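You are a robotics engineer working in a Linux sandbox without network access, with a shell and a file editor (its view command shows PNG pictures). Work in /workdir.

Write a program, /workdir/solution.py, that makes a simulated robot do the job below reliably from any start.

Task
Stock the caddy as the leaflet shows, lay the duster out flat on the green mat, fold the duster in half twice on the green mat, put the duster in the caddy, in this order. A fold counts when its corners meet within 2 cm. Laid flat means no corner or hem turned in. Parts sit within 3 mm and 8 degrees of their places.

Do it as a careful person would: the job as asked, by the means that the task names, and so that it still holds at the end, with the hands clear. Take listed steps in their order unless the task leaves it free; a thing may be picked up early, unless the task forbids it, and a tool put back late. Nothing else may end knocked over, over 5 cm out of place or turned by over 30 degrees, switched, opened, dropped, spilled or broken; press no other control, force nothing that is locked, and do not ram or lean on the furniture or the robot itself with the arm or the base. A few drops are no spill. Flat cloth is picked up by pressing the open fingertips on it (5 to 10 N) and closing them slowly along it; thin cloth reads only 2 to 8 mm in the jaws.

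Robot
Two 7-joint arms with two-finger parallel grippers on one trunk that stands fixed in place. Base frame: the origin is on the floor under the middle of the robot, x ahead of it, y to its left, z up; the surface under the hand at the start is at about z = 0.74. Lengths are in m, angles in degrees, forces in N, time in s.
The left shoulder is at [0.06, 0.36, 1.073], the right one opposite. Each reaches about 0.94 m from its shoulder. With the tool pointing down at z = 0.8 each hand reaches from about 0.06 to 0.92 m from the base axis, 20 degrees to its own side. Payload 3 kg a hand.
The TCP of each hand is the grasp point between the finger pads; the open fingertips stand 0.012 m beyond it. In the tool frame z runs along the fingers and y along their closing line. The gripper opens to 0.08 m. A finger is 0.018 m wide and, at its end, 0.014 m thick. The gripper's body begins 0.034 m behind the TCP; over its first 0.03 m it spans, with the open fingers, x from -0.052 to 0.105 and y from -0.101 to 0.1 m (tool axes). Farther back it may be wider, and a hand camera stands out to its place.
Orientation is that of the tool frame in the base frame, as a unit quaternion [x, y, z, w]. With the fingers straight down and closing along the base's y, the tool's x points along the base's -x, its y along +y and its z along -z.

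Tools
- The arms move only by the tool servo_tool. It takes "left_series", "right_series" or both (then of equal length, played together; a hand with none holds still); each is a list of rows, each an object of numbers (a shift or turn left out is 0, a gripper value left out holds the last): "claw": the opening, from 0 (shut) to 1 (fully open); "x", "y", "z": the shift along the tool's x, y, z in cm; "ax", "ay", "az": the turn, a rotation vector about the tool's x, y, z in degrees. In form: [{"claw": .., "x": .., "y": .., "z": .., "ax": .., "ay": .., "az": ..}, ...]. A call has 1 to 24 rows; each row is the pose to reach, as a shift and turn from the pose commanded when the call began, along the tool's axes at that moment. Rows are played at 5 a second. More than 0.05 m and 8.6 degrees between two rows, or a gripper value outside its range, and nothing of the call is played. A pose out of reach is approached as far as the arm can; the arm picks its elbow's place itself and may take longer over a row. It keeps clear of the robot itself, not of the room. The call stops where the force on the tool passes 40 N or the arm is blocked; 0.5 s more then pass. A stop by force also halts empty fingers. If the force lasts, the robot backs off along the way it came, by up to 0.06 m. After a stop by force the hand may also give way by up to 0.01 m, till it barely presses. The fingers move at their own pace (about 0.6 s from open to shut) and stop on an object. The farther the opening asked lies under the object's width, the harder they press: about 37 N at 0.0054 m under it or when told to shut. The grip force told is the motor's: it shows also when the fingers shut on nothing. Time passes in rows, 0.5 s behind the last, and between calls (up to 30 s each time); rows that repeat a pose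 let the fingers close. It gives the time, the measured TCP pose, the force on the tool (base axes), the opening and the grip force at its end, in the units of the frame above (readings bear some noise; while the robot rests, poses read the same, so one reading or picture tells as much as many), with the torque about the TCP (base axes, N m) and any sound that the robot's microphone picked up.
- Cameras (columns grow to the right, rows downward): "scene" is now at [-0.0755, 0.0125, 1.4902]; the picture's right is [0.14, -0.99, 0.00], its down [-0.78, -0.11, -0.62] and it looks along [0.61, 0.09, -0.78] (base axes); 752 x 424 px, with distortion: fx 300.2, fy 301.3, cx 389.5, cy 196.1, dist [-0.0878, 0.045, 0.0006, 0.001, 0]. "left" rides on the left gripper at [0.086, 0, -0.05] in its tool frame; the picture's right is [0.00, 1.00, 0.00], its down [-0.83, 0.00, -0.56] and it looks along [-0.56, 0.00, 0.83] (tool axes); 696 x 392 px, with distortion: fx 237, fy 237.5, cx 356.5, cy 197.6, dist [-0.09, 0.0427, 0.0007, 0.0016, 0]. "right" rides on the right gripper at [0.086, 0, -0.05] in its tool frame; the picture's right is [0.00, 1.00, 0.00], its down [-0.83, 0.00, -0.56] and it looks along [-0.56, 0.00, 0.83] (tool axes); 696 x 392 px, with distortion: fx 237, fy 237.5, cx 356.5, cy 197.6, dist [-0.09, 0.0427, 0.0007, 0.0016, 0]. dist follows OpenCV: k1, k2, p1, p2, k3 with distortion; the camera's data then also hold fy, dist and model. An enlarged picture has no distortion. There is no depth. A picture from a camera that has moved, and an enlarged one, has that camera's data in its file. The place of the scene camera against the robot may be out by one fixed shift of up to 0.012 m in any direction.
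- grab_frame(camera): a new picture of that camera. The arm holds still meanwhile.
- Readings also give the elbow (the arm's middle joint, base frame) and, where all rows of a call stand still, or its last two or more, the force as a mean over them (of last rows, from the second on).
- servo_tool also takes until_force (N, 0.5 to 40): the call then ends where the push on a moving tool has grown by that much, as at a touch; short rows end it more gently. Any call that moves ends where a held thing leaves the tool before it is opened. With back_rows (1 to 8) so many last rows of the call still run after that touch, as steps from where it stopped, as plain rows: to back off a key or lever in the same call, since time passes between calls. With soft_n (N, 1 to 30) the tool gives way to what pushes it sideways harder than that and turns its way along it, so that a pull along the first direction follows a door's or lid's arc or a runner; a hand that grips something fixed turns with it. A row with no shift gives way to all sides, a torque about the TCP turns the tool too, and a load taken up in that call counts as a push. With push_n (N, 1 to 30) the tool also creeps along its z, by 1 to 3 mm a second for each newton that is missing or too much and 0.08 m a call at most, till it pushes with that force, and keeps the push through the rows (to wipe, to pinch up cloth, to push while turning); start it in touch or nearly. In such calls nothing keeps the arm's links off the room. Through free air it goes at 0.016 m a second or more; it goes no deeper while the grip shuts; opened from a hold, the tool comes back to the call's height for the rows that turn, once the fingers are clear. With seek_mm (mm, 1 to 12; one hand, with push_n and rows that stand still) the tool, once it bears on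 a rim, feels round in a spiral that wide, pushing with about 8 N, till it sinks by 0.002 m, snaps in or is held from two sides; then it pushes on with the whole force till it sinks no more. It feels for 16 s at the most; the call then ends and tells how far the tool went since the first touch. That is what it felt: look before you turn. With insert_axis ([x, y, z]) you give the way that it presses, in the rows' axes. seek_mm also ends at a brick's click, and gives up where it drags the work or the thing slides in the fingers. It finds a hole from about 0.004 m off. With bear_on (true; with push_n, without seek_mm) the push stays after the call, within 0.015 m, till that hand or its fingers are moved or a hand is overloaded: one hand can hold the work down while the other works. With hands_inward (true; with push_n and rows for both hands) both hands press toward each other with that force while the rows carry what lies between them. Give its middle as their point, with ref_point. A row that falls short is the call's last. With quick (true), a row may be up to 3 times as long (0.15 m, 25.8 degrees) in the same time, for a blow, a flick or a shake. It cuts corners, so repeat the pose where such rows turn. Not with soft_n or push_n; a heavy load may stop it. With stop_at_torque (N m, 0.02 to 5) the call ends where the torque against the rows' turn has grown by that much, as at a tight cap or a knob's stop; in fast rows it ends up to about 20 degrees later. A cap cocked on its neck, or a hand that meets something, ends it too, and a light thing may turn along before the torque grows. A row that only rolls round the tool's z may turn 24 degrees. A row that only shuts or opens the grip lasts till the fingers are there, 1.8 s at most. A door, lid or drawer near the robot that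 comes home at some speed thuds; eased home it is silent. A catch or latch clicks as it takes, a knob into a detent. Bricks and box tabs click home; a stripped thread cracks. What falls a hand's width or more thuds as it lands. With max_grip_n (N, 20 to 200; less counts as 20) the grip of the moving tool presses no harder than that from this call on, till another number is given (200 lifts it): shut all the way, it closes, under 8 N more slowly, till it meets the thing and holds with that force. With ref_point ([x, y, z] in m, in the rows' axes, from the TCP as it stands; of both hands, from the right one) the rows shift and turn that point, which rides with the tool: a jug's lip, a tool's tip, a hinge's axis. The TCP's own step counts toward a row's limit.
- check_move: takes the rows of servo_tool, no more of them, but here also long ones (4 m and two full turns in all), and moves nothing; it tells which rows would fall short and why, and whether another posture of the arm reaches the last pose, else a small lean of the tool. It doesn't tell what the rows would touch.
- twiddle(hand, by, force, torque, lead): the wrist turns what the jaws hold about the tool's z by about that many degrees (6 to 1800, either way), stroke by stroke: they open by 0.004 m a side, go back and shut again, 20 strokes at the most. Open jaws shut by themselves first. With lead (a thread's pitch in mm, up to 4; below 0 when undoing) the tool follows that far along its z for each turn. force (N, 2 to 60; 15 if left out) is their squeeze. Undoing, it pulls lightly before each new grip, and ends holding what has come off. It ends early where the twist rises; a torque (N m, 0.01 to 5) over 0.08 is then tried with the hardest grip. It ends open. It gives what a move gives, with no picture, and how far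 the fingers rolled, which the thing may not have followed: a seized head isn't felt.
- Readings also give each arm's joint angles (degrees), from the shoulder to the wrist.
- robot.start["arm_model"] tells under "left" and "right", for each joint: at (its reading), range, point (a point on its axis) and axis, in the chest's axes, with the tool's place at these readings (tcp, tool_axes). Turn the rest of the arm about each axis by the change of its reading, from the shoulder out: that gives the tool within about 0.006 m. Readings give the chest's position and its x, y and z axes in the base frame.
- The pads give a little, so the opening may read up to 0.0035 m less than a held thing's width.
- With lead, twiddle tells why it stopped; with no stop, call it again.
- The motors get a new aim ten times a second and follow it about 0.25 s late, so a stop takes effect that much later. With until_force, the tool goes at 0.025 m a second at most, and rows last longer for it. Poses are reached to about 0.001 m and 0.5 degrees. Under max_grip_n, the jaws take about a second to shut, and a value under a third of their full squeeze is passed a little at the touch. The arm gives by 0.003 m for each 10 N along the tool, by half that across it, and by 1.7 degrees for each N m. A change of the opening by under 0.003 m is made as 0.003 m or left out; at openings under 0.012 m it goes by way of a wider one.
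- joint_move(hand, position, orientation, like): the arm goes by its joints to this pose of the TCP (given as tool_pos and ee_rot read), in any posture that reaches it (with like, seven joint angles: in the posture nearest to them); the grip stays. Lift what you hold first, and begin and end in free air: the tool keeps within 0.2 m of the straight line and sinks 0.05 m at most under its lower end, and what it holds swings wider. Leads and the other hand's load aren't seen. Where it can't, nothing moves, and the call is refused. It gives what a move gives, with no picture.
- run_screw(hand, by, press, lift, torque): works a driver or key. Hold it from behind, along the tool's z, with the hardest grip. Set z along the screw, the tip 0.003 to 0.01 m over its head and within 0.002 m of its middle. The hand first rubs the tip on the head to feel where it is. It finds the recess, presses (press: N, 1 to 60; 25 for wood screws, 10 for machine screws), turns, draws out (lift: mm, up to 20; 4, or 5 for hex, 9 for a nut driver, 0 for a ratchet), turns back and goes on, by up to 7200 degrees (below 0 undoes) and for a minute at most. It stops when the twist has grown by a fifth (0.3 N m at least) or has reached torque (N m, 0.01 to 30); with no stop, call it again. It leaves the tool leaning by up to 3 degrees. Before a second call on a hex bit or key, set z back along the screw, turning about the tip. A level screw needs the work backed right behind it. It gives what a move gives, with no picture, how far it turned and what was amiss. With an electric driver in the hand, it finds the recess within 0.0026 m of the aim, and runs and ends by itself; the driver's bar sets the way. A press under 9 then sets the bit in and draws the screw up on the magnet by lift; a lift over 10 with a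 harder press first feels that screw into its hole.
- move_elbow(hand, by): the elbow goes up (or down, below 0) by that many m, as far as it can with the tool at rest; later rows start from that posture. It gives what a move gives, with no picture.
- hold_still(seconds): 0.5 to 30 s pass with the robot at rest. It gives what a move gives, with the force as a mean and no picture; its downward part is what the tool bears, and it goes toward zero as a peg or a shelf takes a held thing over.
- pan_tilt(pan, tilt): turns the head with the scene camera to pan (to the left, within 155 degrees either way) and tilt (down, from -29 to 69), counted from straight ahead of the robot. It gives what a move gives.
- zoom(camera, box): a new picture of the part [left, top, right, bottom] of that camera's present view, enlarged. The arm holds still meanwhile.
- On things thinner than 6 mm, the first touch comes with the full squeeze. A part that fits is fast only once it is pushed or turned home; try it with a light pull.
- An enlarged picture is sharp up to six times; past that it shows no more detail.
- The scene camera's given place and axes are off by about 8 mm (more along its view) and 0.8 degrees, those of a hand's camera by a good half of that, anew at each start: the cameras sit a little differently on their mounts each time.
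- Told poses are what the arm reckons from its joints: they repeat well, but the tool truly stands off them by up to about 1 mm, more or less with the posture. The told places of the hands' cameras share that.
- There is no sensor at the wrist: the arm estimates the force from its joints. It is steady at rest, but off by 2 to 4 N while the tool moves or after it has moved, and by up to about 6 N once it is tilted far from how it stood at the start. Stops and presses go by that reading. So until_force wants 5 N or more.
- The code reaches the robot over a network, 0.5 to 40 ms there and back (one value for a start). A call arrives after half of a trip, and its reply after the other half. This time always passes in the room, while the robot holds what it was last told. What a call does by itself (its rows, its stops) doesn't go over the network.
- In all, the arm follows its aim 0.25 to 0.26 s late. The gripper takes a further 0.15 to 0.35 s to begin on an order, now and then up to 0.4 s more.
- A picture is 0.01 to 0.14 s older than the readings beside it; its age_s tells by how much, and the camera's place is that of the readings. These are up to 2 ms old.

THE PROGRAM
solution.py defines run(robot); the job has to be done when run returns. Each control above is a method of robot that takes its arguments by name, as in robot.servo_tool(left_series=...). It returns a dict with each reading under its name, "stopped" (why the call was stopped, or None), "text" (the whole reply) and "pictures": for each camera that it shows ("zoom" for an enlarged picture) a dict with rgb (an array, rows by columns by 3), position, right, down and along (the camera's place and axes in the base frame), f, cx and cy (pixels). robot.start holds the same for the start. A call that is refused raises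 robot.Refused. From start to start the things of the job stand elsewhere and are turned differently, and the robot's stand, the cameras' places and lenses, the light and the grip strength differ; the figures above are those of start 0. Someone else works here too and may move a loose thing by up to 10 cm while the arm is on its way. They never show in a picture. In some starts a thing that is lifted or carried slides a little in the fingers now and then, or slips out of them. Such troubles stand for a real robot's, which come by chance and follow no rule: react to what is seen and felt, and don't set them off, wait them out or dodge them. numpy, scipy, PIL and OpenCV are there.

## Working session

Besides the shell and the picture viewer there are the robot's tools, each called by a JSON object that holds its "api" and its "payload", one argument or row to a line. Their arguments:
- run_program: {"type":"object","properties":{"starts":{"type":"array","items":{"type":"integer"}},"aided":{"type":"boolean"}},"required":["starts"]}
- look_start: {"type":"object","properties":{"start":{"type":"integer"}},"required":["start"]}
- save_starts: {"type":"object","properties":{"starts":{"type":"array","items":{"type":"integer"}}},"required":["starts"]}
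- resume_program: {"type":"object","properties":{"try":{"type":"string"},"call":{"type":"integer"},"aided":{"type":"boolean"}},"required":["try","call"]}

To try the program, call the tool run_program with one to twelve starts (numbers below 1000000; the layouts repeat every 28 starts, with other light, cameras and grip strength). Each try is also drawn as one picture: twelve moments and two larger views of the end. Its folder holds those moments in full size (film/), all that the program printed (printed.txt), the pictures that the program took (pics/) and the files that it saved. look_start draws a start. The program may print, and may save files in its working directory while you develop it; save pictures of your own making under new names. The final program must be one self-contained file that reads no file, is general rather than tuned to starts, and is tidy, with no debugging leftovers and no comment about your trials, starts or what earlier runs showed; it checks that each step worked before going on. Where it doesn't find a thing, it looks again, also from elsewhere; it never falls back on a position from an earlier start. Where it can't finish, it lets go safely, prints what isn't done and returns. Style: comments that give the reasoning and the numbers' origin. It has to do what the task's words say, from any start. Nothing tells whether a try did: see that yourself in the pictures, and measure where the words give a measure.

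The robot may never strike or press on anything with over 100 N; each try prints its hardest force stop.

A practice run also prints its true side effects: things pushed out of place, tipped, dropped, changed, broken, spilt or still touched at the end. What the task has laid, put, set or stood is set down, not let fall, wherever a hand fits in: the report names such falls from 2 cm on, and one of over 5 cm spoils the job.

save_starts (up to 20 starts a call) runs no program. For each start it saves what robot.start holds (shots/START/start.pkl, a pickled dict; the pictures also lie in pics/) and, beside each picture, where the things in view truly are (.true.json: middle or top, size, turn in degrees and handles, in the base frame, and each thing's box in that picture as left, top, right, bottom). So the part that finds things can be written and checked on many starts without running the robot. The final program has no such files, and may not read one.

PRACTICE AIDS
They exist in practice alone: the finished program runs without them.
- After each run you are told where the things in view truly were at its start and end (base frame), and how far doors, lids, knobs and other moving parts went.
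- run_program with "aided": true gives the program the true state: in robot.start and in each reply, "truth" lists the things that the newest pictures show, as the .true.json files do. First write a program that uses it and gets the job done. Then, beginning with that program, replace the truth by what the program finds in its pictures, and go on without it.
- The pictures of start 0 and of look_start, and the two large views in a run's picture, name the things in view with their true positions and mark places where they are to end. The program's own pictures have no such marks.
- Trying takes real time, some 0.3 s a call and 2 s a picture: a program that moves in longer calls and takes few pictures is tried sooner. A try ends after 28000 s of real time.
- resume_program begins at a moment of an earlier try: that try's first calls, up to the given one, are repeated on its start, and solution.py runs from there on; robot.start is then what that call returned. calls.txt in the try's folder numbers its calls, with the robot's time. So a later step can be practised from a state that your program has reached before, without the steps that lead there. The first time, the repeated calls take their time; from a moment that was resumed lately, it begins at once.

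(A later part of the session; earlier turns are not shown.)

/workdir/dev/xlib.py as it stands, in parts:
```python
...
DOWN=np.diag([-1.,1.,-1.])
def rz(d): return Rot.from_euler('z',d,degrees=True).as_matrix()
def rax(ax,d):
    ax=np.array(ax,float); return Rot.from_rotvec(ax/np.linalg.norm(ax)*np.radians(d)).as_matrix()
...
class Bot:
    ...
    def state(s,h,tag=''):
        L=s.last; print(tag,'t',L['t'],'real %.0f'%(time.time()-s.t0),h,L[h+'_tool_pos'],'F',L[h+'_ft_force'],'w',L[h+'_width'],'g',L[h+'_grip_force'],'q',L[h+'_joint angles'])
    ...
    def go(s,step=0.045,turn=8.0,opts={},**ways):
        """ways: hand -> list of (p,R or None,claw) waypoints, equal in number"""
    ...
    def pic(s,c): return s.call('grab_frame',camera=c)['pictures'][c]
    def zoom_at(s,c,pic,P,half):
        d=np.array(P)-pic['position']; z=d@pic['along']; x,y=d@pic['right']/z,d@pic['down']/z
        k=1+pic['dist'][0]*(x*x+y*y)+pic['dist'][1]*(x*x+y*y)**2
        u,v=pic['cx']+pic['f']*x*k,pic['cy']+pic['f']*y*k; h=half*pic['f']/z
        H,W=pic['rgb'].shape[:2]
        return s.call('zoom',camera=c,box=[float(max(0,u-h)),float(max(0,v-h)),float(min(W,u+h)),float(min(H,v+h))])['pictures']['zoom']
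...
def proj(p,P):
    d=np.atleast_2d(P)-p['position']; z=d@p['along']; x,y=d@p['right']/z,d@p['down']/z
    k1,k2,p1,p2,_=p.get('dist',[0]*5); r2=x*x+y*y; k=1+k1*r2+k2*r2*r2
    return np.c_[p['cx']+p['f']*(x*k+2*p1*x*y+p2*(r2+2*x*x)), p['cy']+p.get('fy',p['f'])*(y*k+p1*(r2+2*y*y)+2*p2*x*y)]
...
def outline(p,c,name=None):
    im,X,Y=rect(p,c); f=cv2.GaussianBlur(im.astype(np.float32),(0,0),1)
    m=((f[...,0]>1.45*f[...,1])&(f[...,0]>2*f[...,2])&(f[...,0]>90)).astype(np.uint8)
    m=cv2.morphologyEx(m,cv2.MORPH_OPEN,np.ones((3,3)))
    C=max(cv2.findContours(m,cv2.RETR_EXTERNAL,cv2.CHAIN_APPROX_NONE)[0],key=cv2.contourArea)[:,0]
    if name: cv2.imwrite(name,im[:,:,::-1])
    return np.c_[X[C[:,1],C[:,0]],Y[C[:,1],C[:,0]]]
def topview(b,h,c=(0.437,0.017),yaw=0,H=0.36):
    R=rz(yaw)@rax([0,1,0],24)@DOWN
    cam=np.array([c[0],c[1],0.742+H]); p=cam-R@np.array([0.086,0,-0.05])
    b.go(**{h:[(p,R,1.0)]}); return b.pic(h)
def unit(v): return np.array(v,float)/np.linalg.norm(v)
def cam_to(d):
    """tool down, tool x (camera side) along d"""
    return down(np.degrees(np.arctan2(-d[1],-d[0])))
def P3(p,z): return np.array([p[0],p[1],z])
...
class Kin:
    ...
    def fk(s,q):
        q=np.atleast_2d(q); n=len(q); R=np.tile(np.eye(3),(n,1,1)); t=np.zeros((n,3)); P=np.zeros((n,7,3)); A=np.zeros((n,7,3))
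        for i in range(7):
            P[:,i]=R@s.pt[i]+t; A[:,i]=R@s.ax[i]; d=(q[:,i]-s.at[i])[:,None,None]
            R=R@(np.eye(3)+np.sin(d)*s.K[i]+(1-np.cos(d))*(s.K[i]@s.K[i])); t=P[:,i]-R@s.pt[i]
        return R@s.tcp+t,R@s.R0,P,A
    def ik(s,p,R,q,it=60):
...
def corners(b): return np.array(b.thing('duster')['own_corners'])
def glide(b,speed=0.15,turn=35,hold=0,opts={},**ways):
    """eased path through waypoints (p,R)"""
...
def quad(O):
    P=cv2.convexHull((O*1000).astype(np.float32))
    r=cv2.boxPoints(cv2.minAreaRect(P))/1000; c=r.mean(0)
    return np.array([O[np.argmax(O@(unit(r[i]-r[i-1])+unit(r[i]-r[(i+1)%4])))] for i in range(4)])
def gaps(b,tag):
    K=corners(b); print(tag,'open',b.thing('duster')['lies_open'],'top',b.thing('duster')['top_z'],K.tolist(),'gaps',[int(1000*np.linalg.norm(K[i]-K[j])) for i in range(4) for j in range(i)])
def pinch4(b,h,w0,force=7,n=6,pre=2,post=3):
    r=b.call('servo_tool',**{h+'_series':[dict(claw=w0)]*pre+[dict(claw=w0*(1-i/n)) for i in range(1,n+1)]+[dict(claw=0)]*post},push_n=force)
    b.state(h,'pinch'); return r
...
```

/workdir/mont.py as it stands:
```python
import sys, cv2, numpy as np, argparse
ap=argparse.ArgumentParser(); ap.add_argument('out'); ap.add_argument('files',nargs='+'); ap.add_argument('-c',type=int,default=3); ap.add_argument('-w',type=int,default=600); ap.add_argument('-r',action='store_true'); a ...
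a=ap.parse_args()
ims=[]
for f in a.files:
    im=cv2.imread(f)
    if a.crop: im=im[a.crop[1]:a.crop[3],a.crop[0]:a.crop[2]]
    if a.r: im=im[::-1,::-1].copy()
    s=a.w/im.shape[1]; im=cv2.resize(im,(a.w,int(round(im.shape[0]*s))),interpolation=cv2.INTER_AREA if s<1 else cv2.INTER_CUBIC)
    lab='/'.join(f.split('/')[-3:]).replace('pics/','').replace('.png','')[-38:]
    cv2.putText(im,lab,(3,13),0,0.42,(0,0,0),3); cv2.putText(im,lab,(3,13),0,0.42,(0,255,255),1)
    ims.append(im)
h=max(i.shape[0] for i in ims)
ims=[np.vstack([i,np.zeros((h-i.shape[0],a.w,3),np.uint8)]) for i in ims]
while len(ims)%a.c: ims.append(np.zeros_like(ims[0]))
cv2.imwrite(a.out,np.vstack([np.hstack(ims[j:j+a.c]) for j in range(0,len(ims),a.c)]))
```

View /workdir/view/m.png

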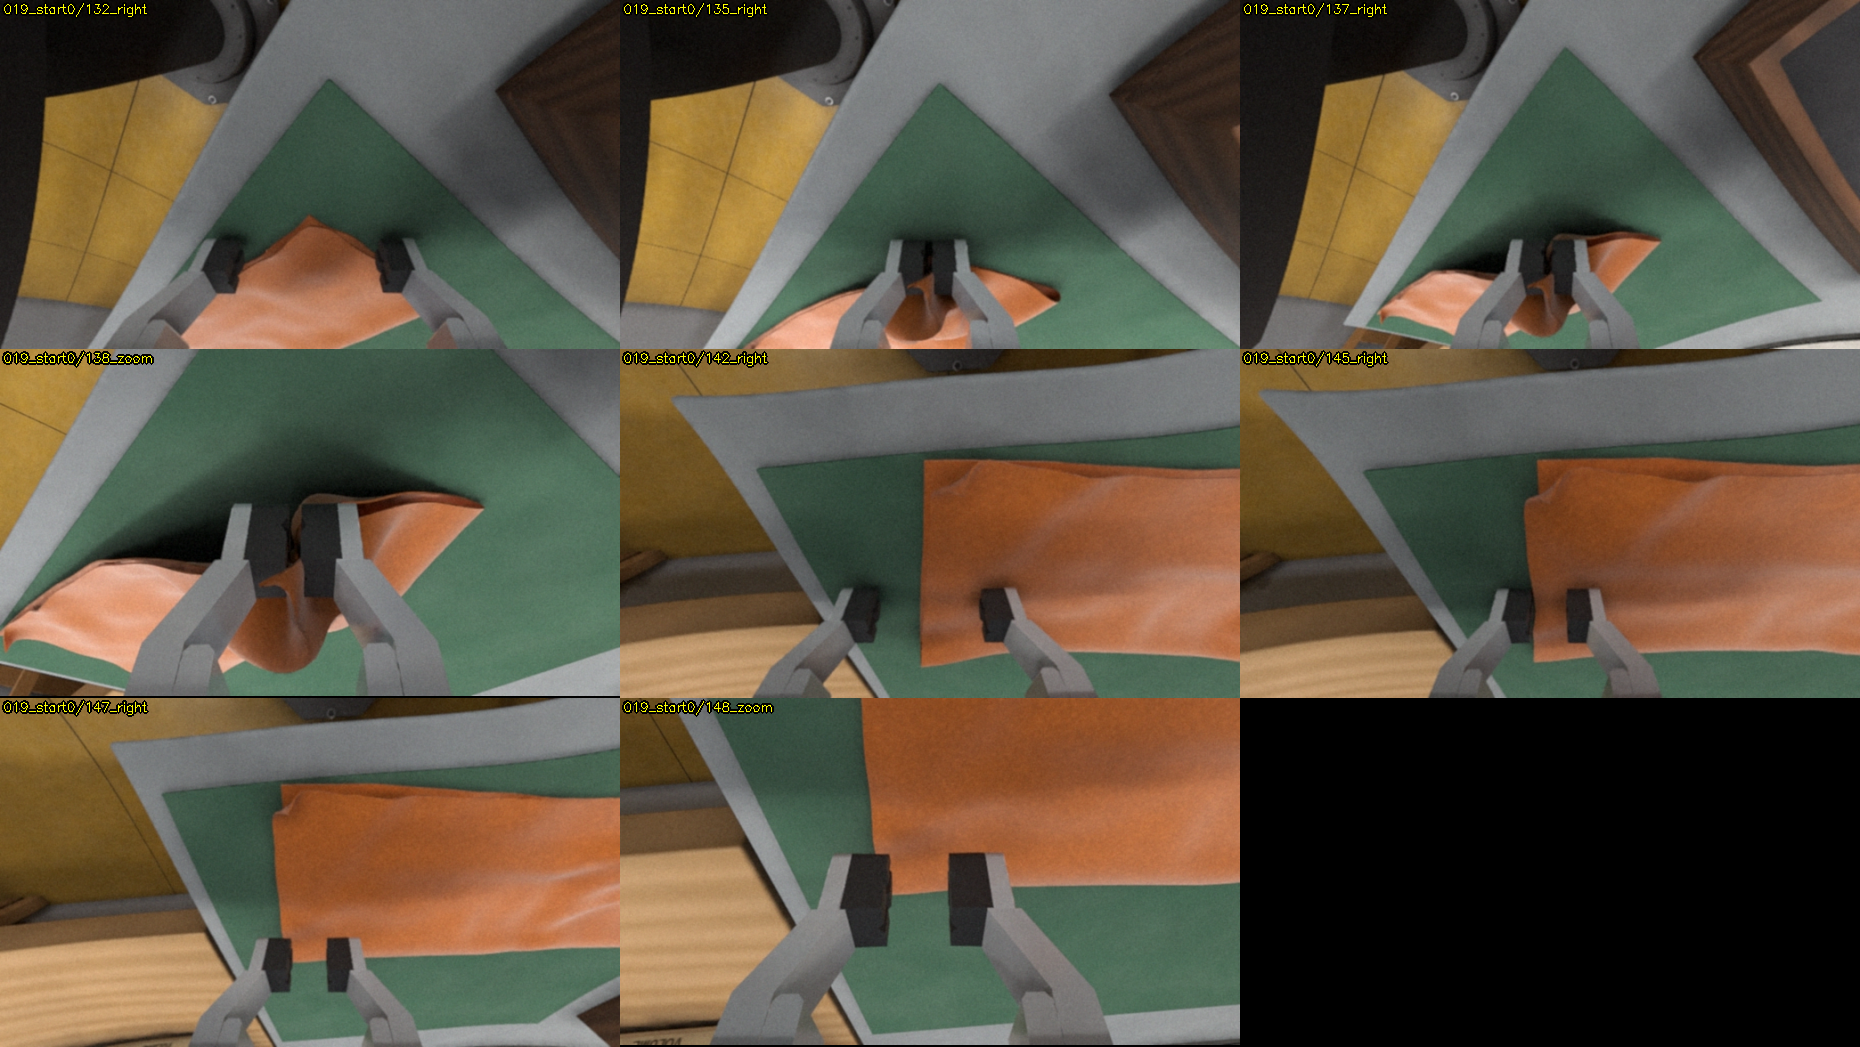

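```bash
cd /workdir && cat > dev/e9.py <<'EOF'
def run(robot):
    b=Bot(robot); c=(0.437,0.017); h='right'
    P=b.pic('right'); K=corners(b)[:,:2]; Q=quad(outline(P,c))
    Q=Q[np.argsort(Q[:,1])]; Lq=Q[2:][np.argsort(Q[2:,0])]; Rq=Q[:2][np.argsort(Q[:2,0])]
    off=K[3]-Lq[0]; Lq+=off; Rq+=off
    inw=unit(Rq[0]-Lq[0]); e=unit(Lq[0]-Lq[1]); side=-e
    d=unit(inw+side); d2=unit(side-inw); s=0.011; w0=0.6
    g=Lq[0]+d*s; R0=cam_to(-d); R1=rz(-45)@R0; R2=rz(-90)@R0
    b.go(right=[(P3(g,0.82),R0,w0)]); b.go(right=[(P3(g,0.757),None)],step=0.03); b.pic(h)
    pinch4(b,h,w0,6); b.go(right=[(None,None,0)]*2); b.state(h); P=b.pic(h); gaps(b,'pinched')
    t=K[2]+d2*(s+0.006)
    def at(f,z,o=0): return P3(g+(t-g)*f+side*o,z)
    glide(b,speed=0.10,right=[(at(0.06,0.775),R0),(at(0.3,0.83),rz(-25)@R0),(at(0.5,0.85),R1)]); b.pic(h); S=b.pic('scene'); b.zoom_at('scene',S,[0.36,0.02,0.78],0.14); gaps(b,'mid')
    glide(b,speed=0.10,right=[(at(0.7,0.835),rz(-65)@R0),(at(0.94,0.78),R2),(at(1,0.761),R2)]); b.pic(h); gaps(b,'down')
    b.go(right=[(None,None,0.5)]*4); b.pic(h); gaps(b,'open')
    b.go(right=[(P3(t,0.82),None)]); b.pic(h); gaps(b,'up')
    P=topview(b,'right'); b.zoom_at('right',P,[0.37,-0.03,0.742],0.12); gaps(b,'end')
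EOF
cat dev/xlib.py dev/e9.py > solution.py
```

```text
(no output)
```

{"api": "resume_program", "payload": {
  "try": "runs/015_start0",
  "call": 95,
  "aided": true
}}

```text
start 0: the program ran to its end; ended at 155 s after 20 calls; force stops 0; side effects: none; picture: runs/020_start0/film.png
truly, at the start (base frame, m): graphite tube middle [0.495, 0.454, 0.767], turned -4.0 degrees; brass slide middle [0.368, 0.49, 0.77], turned 4.0 degrees; fret oil bottle middle [0.646, 0.491, 0.777], turned -171.0 degrees; string wax stick middle [0.29, 0.421, 0.774], turned -73.0 degrees; guitar polish bottle middle [0.616, 0.416, 0.785], turned 46.0 degrees; soundhole humidifier middle [0.541, 0.492, 0.777], turned 73.0 degrees; duster middle [0.69, -0.06, 0.756], its own corners [[0.599, -0.012, 0.75], [0.599, -0.071, 0.744], [0.789, -0.057, 0.741], [0.726, 0.032, 0.745]], 31% lying open; green mat top [0.437, 0.017, 0.742], turned 90.0 degrees; caddy top [0.422, 0.323, 0.746], turned 90.0 degrees; burnt valve middle [0.585, -0.322, 0.829], turned -90.0 degrees; thumb nut middle [0.585, -0.36, 0.886], turned -90.0 degrees; retainer bar middle [0.585, -0.36, 0.874], turned -90.0 degrees; pickup cover middle [0.417, 0.668, 0.751], turned -90.0 degrees; amplifier chassis middle [0.62, -0.36, 0.815], turned -90.0 degrees; burnt valve middle [0.585, -0.398, 0.829], turned -90.0 degrees; black coil middle [0.389, 0.968, 0.746], turned -90.0 degrees
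truly, at the end (base frame, m): graphite tube middle [0.495, 0.454, 0.767], turned -4.0 degrees; brass slide middle [0.368, 0.49, 0.77], turned 4.0 degrees; fret oil bottle middle [0.646, 0.491, 0.777], turned -171.0 degrees; string wax stick middle [0.29, 0.421, 0.774], turned -73.0 degrees; guitar polish bottle middle [0.616, 0.416, 0.785], turned 46.0 degrees; soundhole humidifier middle [0.541, 0.492, 0.777], turned 73.0 degrees; duster middle [0.328, -0.062, 0.75], its own corners [[0.232, -0.077, 0.768], [0.286, -0.1, 0.753], [0.282, -0.109, 0.744], [0.251, -0.066, 0.729]], 23% lying open; green mat top [0.437, 0.017, 0.742], turned 90.0 degrees; caddy top [0.422, 0.323, 0.746], turned 90.0 degrees; caddy middle [0.447, 0.323, 0.755], turned -90.0 degrees; burnt valve middle [0.585, -0.322, 0.829], turned -90.0 degrees; pole piece middle [0.547, 0.644, 0.76], turned -90.0 degrees; pickup cover middle [0.417, 0.668, 0.751], turned -90.0 degrees; leaflet middle [0.787, 0.287, 0.873], turned -90.0 degrees; thumb nut middle [0.585, -0.36, 0.886], turned -90.0 degrees; retainer bar middle [0.585, -0.36, 0.874], turned -90.0 degrees
pinch t 142.7 real 17 right [0.314, 0.1336, 0.7556] F [-0.9, 1.2, 6.3] w 0.0022 g 37.1 q [76.5, 35.2, -11.9, 123.4, 17.6, 22.5, 100.1]
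 t 143.6 real 20 right [0.314, 0.1336, 0.7556] F [-1.0, 1.0, 6.3] w 0.0022 g 36.7 q [76.5, 35.2, -11.9, 123.4, 17.6, 22.5, 100.1]
pinched open 0.47 top 0.765 [[0.31, 0.138, 0.763], [0.288, -0.096, 0.756], [0.282, -0.109, 0.746], [0.311, 0.136, 0.744]] gaps [235, 249, 17, 19, 233, 246]
mid open 0.27 top 0.854 [[0.305, 0.022, 0.854], [0.288, -0.096, 0.756], [0.282, -0.109, 0.746], [0.304, 0.019, 0.835]] gaps [154, 171, 17, 19, 140, 157]
down open 0.2 top 0.837 [[0.304, -0.03, 0.837], [0.288, -0.097, 0.756], [0.282, -0.109, 0.745], [0.303, -0.032, 0.817]] gaps [106, 123, 17, 20, 90, 107]
open open 0.23 top 0.774 [[0.232, -0.077, 0.768], [0.286, -0.1, 0.753], [0.282, -0.109, 0.744], [0.251, -0.066, 0.729]] gaps [60, 64, 13, 44, 54, 55]
up open 0.23 top 0.774 [[0.232, -0.077, 0.768], [0.286, -0.1, 0.753], [0.282, -0.109, 0.744], [0.251, -0.066, 0.729]] gaps [60, 64, 13, 44, 54, 55]
end open 0.23 top 0.774 [[0.232, -0.077, 0.768], [0.286, -0.1, 0.753], [0.282, -0.109, 0.744], [0.251, -0.066, 0.729]] gaps [60, 64, 13, 44, 54, 55]
```

```bash
cd /workdir && python3 mont.py view/m.png $(ls runs/020_start0/pics/*.png | tail -n +3 | grep -v scene) -c 3 -w 620
```

```text
(no output)
```

View /workdir/view/m.png

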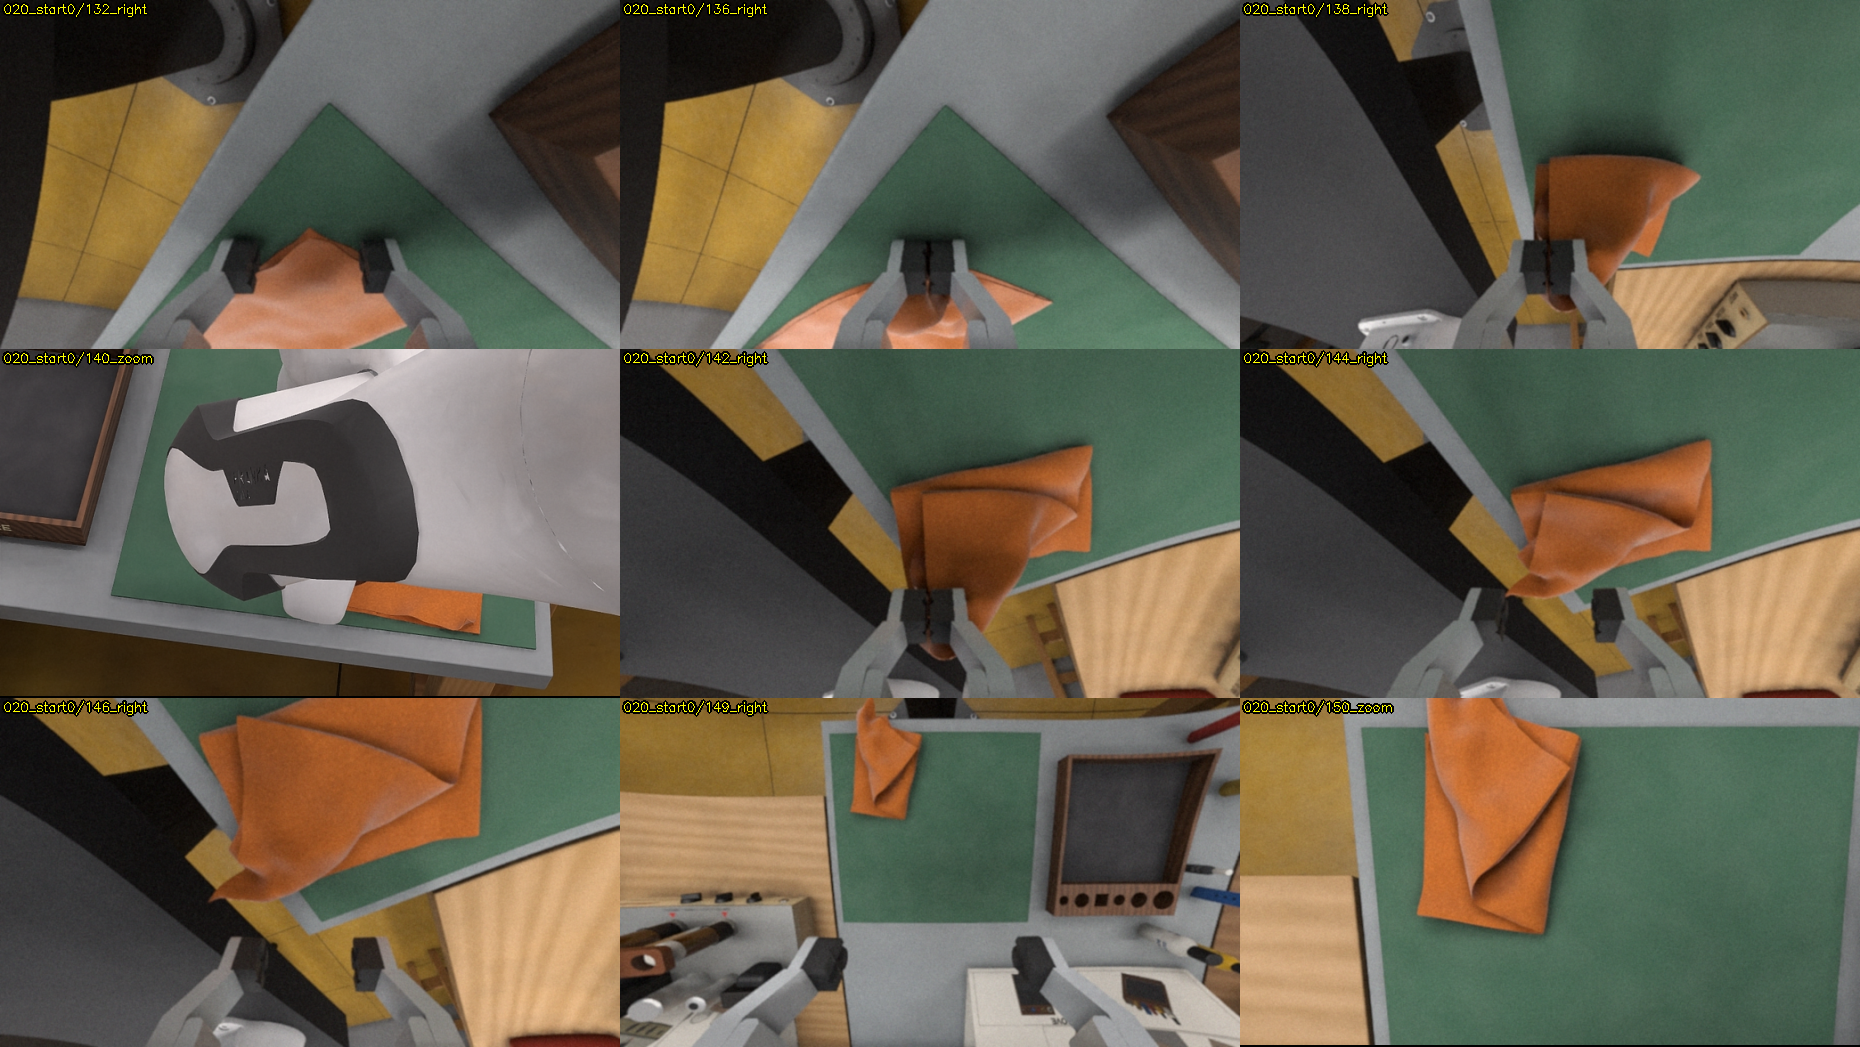

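```bash
cd /workdir && sed -n '/^1[34][0-9]/p' runs/020_start0/calls.txt | cut -c1-260 | tail -22; python3 - <<'EOF'
import sys; sys.path.insert(0,'dev')
from xlib import *
st=pickle.load(open('shots/0/start.pkl','rb'))
for h in ('left','right'):
    m=st['arm_model'][h]; print(h,m['range']); 
k=Kin(st,'left')
p,R,P,A=k.fk(np.zeros(7)); print(p,R,P,A)
print(st['text'][:1500])
EOF
```

```text
left [[-164.0, 164.0], [-99.0, 99.0], [-164.0, 164.0], [6.0, 174.0], [-164.0, 164.0], [-33.0, 179.0], [-209.0, 119.0]]
right [[-164.0, 164.0], [-99.0, 99.0], [-164.0, 164.0], [6.0, 174.0], [-164.0, 164.0], [-33.0, 179.0], [-209.0, 119.0]]
[[-0.0279  0.36    1.9803]] [[[ 1.      0.0001 -0.0001]
  [-0.0001  1.      0.    ]
  [ 0.0001 -0.      1.    ]]] [[[ 0.0601  0.36    1.0732]
  [ 0.0601  0.36    1.0732]
  [ 0.0601  0.36    1.3892]
  [ 0.1426  0.36    1.3892]
  [ 0.06    0.36    1.7733]
  [ 0.06    0.36    1.7733]
  [-0.028   0.36    1.8803]]] [[[ 0.      0.     -1.    ]
  [-0.      1.      0.    ]
  [ 0.0001 -0.     -1.    ]
  [ 0.      1.      0.    ]
  [ 0.0001  0.     -1.    ]
  [ 0.0001  1.      0.    ]
  [ 0.0001 -0.     -1.    ]]]
t: 0.0
left_tool_pos: [0.1335, 0.7729, 0.9862]
left_ee_rot: [0.001, 1.0, 0.0, 0.0]
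left_ft_force: [0.0, 0.0, 0.0]
left_moment: [0.0, 0.0, 0.0]
left_width: 0.0799
left_grip_force: 0.1
left_joint angles: [-80.2, -15.1, 0.4, 148.9, 0.1, 46.3, -80.0]
left_elbow: [0.0601, 0.3572, 1.3999]
right_tool_pos: [0.5745, -0.0313, 0.9893]
right_ee_rot: [0.0, 1.0, 0.0, 0.0]
right_ft_force: [0.0, 0.0, 0.0]
right_moment: [0.0, 0.0, 0.0]
right_width: 0.0799
right_grip_force: 0.0
right_joint angles: [28.3, 15.4, 4.6, 110.7, -1.5, 53.9, 33.6]
right_elbow: [0.2009, -0.2771, 1.3559]
chest position: [0.0001, -0.0, 1.0732]
chest axes: [[1.0, 0.0, 0.0], [0.0, 1.0, 0.0], [0.0, 0.0, 1.0]]
head pan, tilt: [8.0, 51.7]
```

```bash
cd /workdir && tail -22 runs/020_start0/calls.txt | cut -c1-420; python3 - <<'EOF'
import pickle
st=pickle.load(open('/workdir/shots/0/start.pkl','rb'))
print(st.keys()); print(st['arm_model']['left'])
EOF
```

```text
94 135.1 s grab_frame
95 135.2 s zoom
96 135.2 s grab_frame
97 137.2 s servo_tool
98 138.3 s servo_tool
99 138.3 s grab_frame
100 142.7 s servo_tool
101 143.6 s servo_tool
102 143.6 s grab_frame
103 146.6 s servo_tool
104 146.6 s grab_frame
105 146.6 s grab_frame
106 146.7 s zoom
107 148.3 s servo_tool
108 148.4 s grab_frame
109 150.1 s servo_tool
110 150.1 s grab_frame
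111 151.1 s servo_tool
112 151.1 s grab_frame
113 154.6 s servo_tool
114 154.7 s grab_frame
115 154.7 s zoom
dict_keys(['stopped', 'text', 't', 'left_tool_pos', 'left_ee_rot', 'left_ft_force', 'left_moment', 'left_width', 'left_grip_force', 'left_joint angles', 'left_elbow', 'right_tool_pos', 'right_ee_rot', 'right_ft_force', 'right_moment', 'right_width', 'right_grip_force', 'right_joint angles', 'right_elbow', 'chest position', 'chest axes', 'head pan, tilt', 'pictures', 'arm_model'])
{'at': [-80.24, -15.07, 0.37, 148.87, 0.11, 46.26, -80.02], 'range': [[-164.0, 164.0], [-99.0, 99.0], [-164.0, 164.0], [6.0, 174.0], [-164.0, 164.0], [-33.0, 179.0], [-209.0, 119.0]], 'point': [[0.06, 0.36, 0.0], [0.06, 0.36, 0.0], [0.0461, 0.279, 0.3051], [0.0601, 0.3574, 0.3266], [0.1185, 0.6866, 0.1204], [0.1185, 0.6866, 0.1204], [0.1338, 0.7731, 0.0133]], 'axis': [[0.0, 0.0, -1.0], [-0.9855, 0.1695, 0.0], [0.0441, 0.2563, -0.9656], [-0.9844, 0.1757, 0.0017], [-0.1257, -0.7108, 0.6921], [-0.9847, 0.1744, 0.0003], [0.0005, 0.0009, 1.0]], 'slides': [False, False, False, False, False, False, False], 'tcp': [0.1337, 0.773, -0.0867], 'tool_axes': [[-1.0, 0.0011, 0.0005], [0.0011, 1.0, -0.0009], [-0.0005, -0.0009, -1.0]]}
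```

```bash
cd /workdir && python3 - <<'EOF'
import sys; sys.path.insert(0,'dev')
from xlib import *
st=pickle.load(open('shots/0/start.pkl','rb'))
k=Kin(st,'left')
for lean in (0,20,-20):
  print('lean (wrist outward +)',lean)
  for z in (0.757,0.80,0.86,0.95,1.04,1.15):
    row=[]
    for r in (0.2,0.24,0.28,0.32,0.4,0.7,0.76,0.8,0.84,0.88):
        R=rax([0,1,0],lean)@DOWN
        q,e=k.ik(np.array([0.06+r,0.36,z]),R,np.radians([[0,20,0,140,0,20,0]]),it=120)
        q=np.degrees(q[0]); row.append('%4.0f/%3.0f/%3.0f%s'%(q[1],q[3],q[5],' ' if e[0]<1e-3 else '!'))
    print(z,' '.join(row))
EOF
```

```text
lean (wrist outward +) 0
0.757   35/172/-31!   23/172/-18    16/172/ -8    17/166/ -3    21/153/  6    52/ 87/ 40    64/ 65/ 52    84/ 27/ 69    88/ 20/ 72!   87/ 20/ 71!
0.8   12/169/-12    33/172/ 33!    6/172/  6     5/169/  6    12/155/ 12    47/ 89/ 44    59/ 67/ 54    74/ 39/ 67    84/ 20/ 75!   84/ 20/ 74!
0.86  -97/172/101!  -92/172/ 94!  -37/172/ 40   -11/171/ 20     1/156/ 23    41/ 90/ 49    53/ 69/ 58    67/ 43/ 70    80/ 20/ 80!   80/ 20/ 78!
0.95  -97/172/104!  -97/172/101!  -49/172/ 55   -30/168/ 42   -14/154/ 40    33/ 89/ 58    47/ 66/ 67    63/ 36/ 80    73/ 20/ 86!   73/ 20/ 85!
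1.04  -86/172/ 93   -61/171/ 71   -50/166/ 64   -40/160/ 60   -24/148/ 56    29/ 83/ 69    44/ 57/ 79    66/ 19/ 94!   66/ 20/ 92!   67/ 20/ 90!
1.15  -70/158/ 92   -61/155/ 86   -52/151/ 82   -44/146/ 78   -29/136/ 73    28/ 68/ 84    48/ 35/ 97!   58/ 19/102!   56/ 25/ 95!   58/ 24/ 94!
lean (wrist outward +) 20
0.757   14/172/ 21    12/168/ 20    14/162/ 24    17/155/ 28    24/140/ 36    66/ 57/ 76    86/ 20/ 93!   86/ 20/ 92!   86/ 20/ 91!   86/ 20/ 90!
0.8   -0/172/ 30!   -0/170/ 30     4/163/ 32     8/156/ 35    17/142/ 41    61/ 60/ 79    83/ 20/ 96!   83/ 20/ 95!   83/ 20/ 94!   83/ 20/ 93!
0.86  -67/172/ 82   -16/171/ 45    -9/164/ 45    -3/157/ 46     8/142/ 50    56/ 61/ 83    78/ 20/101!   78/ 20/100!   79/ 20/ 98!   79/ 20/ 97!
0.95  -53/172/ 77   -33/167/ 66   -25/161/ 64   -17/154/ 63    -4/140/ 64    51/ 57/ 93    70/ 23/106!   71/ 22/105!   72/ 21/104!   72/ 20/103!
1.04  -52/164/ 88   -42/159/ 84   -34/153/ 80   -26/147/ 79   -11/133/ 78    52/ 41/107    69/ 13/117!   63/ 25/108!   64/ 24/107!   65/ 23/106!
1.15  -53/148/104   -45/144/101   -37/139/ 98   -30/134/ 96   -15/121/ 94    47/ 36/117!   50/ 32/115!   53/ 29/112!   54/ 28/108!   56/ 26/105!
lean (wrist outward +) -20
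0.757   31/172/-31!   29/172/-31!   25/172/-31!   23/171/-31!   28/160/-28    49/103/  8    57/ 86/ 17    64/ 72/ 24    74/ 51/ 34    91/ 20/ 49!
0.8   52/172/-31!   28/172/-31!   26/172/-31!   23/172/-31!   17/164/-21    43/106/ 12    51/ 89/ 20    58/ 76/ 26    68/ 57/ 35    88/ 20/ 52!
0.86  -16/172/ -6!  -14/172/ -2   -12/170/  1   -18/172/-24     2/167/ -9    35/108/ 17    44/ 92/ 24    51/ 78/ 30    61/ 61/ 38    83/ 20/ 57!
0.95  -97/172/ 97!  -97/172/ 93!  -97/172/ 90!  -89/172/ 79!  -19/167/ 11    26/108/ 26    36/ 92/ 33    43/ 79/ 38    53/ 61/ 46    76/ 20/ 64!
1.04  -97/172/ 94!  -97/172/ 92!  -97/172/ 89!  -58/172/ 47   -33/162/ 31    19/104/ 37    30/ 88/ 43    38/ 74/ 48    49/ 54/ 56    69/ 20/ 71!
1.15  -89/168/ 81   -79/166/ 72   -68/163/ 65   -58/160/ 59   -41/150/ 50    14/ 95/ 51    26/ 77/ 57    37/ 60/ 63    59/ 21/ 80!   61/ 20/ 78!
```

```bash
cd /workdir && cat runs/018_start0/pics/138_zoom.json; echo; cat runs/018_start0/pics/137_right.json; echo; ls runs/008_start0/pics runs/007_start0/pics runs/005_start0/pics; python3 - <<'EOF'
import json,glob
for s in range(28):
    T={}
    for f in glob.glob(f'/workdir/shots/{s}/pics/*.true.json'):
        for t in json.load(open(f))['things']: T.setdefault(t['name'],[]).append(t)
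    import numpy as np
    m=T['green mat'][0]; a=np.radians(m['yaw']-90); R=np.array([[np.cos(a),np.sin(a)],[-np.sin(a),np.cos(a)]])
    out=[]
    for n in ('leaflet','amplifier chassis'):
        for t in T.get(n,[])[:3]: out.append((n[:4],(R@(np.array(t['centre'][:2])-m['top'][:2])).round(3).tolist(),round(t['yaw']-m['yaw']+180)))
    print(s,m['top'],sorted(set(map(str,out))))
EOF
```

```text
{"position": [0.2776, 0.1132, 0.8388], "right": [0.0688, 0.9977, 0.0027], "down": [0.8266, -0.0584, 0.5597], "along": [0.5585, -0.0363, -0.8287], "f": 389.7, "cx": 348.6, "cy": 54.7, "age_s": 0.04}
{"position": [0.2776, 0.1132, 0.8388], "right": [0.0688, 0.9977, 0.0027], "down": [0.8267, -0.0585, 0.5597], "along": [0.5584, -0.0363, -0.8287], "f": 237.0, "cx": 356.5, "cy": 197.6, "fy": 237.5, "dist": [-0.09, 0.0427, 0.0007, 0.0016, 0], "model": "radial", "age_s": 0.043}
runs/005_start0/pics:
000_left.json
000_left.png
000_right.json
000_right.png
000_scene.json
000_scene.png
002_left.json
002_left.png
003_zoom.json
003_zoom.png
004_zoom.json
004_zoom.png
005_zoom.json
005_zoom.png
006_zoom.json
006_zoom.png
007_zoom.json
007_zoom.png
008_zoom.json
008_zoom.png
009_zoom.json
009_zoom.png
010_zoom.json
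010_zoom.png

runs/007_start0/pics:
000_left.json
000_left.png
000_right.json
000_right.png
000_scene.json
000_scene.png
003_right.json
003_right.png
005_right.json
005_right.png
009_right.json
009_right.png
011_right.json
011_right.png
014_right.json
014_right.png
015_scene.json
015_scene.png
016_zoom.json
016_zoom.png

runs/008_start0/pics:
016_scene.json
016_scene.png
018_scene.json
018_scene.png
020_scene.json
020_scene.png
022_scene.json
022_scene.png
023_zoom.json
023_zoom.png
027_scene.json
027_scene.png
031_scene.json
031_scene.png
034_right.json
034_right.png
035_zoom.json
035_zoom.png
0 [0.437, 0.017, 0.742] ["('ampl', [0.183, -0.377], 0)"]
1 [0.437, 0.017, 0.742] []
2 [0.437, 0.117, 0.742] []
3 [0.437, 0.117, 0.742] ["('ampl', [0.183, -0.377], 0)"]
4 [0.462, -0.368, 0.742] []
5 [0.437, 0.017, 0.742] ["('leaf', [0.356, 0.285], 0)"]
6 [0.437, 0.017, 0.742] []
7 [0.487, 0.017, 0.742] []
8 [0.437, 0.017, 0.742] []
9 [0.437, 0.017, 0.742] []
10 [0.437, 0.017, 0.742] ["('ampl', [0.183, -0.377], 0)"]
11 [0.437, 0.117, 0.742] []
12 [0.437, 0.017, 0.742] []
13 [0.437, 0.117, 0.742] ["('ampl', [0.183, -0.377], 0)"]
14 [0.487, 0.167, 0.742] ["('ampl', [0.183, -0.377], 0)"]
15 [0.487, 0.167, 0.742] []
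16 [0.437, 0.017, 0.742] []
17 [0.437, 0.017, 0.742] ["('leaf', [0.354, 0.293], 0)"]
18 [0.437, 0.117, 0.742] []
19 [0.437, 0.017, 0.742] ["('leaf', [0.3, 0.277], 5)"]
20 [0.437, 0.117, 0.742] []
21 [0.437, 0.017, 0.742] ["('ampl', [0.183, -0.377], 0)"]
22 [0.437, 0.117, 0.742] ["('leaf', [0.343, 0.286], -4)"]
23 [0.437, 0.217, 0.742] ["('ampl', [0.183, -0.377], 0)"]
24 [0.437, 0.117, 0.742] []
25 [0.437, 0.017, 0.742] ["('leaf', [0.343, 0.282], -1)"]
26 [0.437, 0.017, 0.742] []
27 [0.437, 0.017, 0.742] []
```

```bash
cd /workdir && python3 - <<'EOF'
import sys,json; sys.path.insert(0,'dev')
from xlib import *
rgb=cv2.imread('runs/018_start0/pics/129_right.png')
p=dict(position=np.array([0.086,0,-0.05]),right=np.array([0,1.,0]),down=np.array([-0.829,0,-0.559]),along=np.array([-0.559,0,0.829]),f=237,fy=237.5,cx=356.5,cy=197.6,dist=[-0.09,0.0427,0.0007,0.0016,0])
ys=np.arange(-0.11,0.11,0.00025); zs=np.arange(-0.06,0.025,0.00025)
Y,Z=np.meshgrid(ys,zs); uv=proj(p,np.c_[np.full(Y.size,0.009),Y.ravel(),Z.ravel()]).astype(np.float32).reshape(*Y.shape,2)
im=cv2.remap(rgb,uv[...,0],uv[...,1],cv2.INTER_CUBIC)
for y in np.arange(-0.1,0.11,0.02): cv2.line(im,(int((y+0.11)/0.00025),0),(int((y+0.11)/0.00025),8),(0,0,255),1)
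for z in np.arange(-0.06,0.03,0.01): cv2.line(im,(0,int((z+0.06)/0.00025)),(880,int((z+0.06)/0.00025)),(0,0,255),1)
cv2.imwrite('view/a.png',im)
EOF
python3 mont.py view/m.png view/a.png runs/008_start0/pics/023_zoom.png runs/007_start0/pics/016_zoom.png $(ls runs/014_start0/pics/*zoom.png | head -1) -c 2 -w 900
```

```text
(no output)
```

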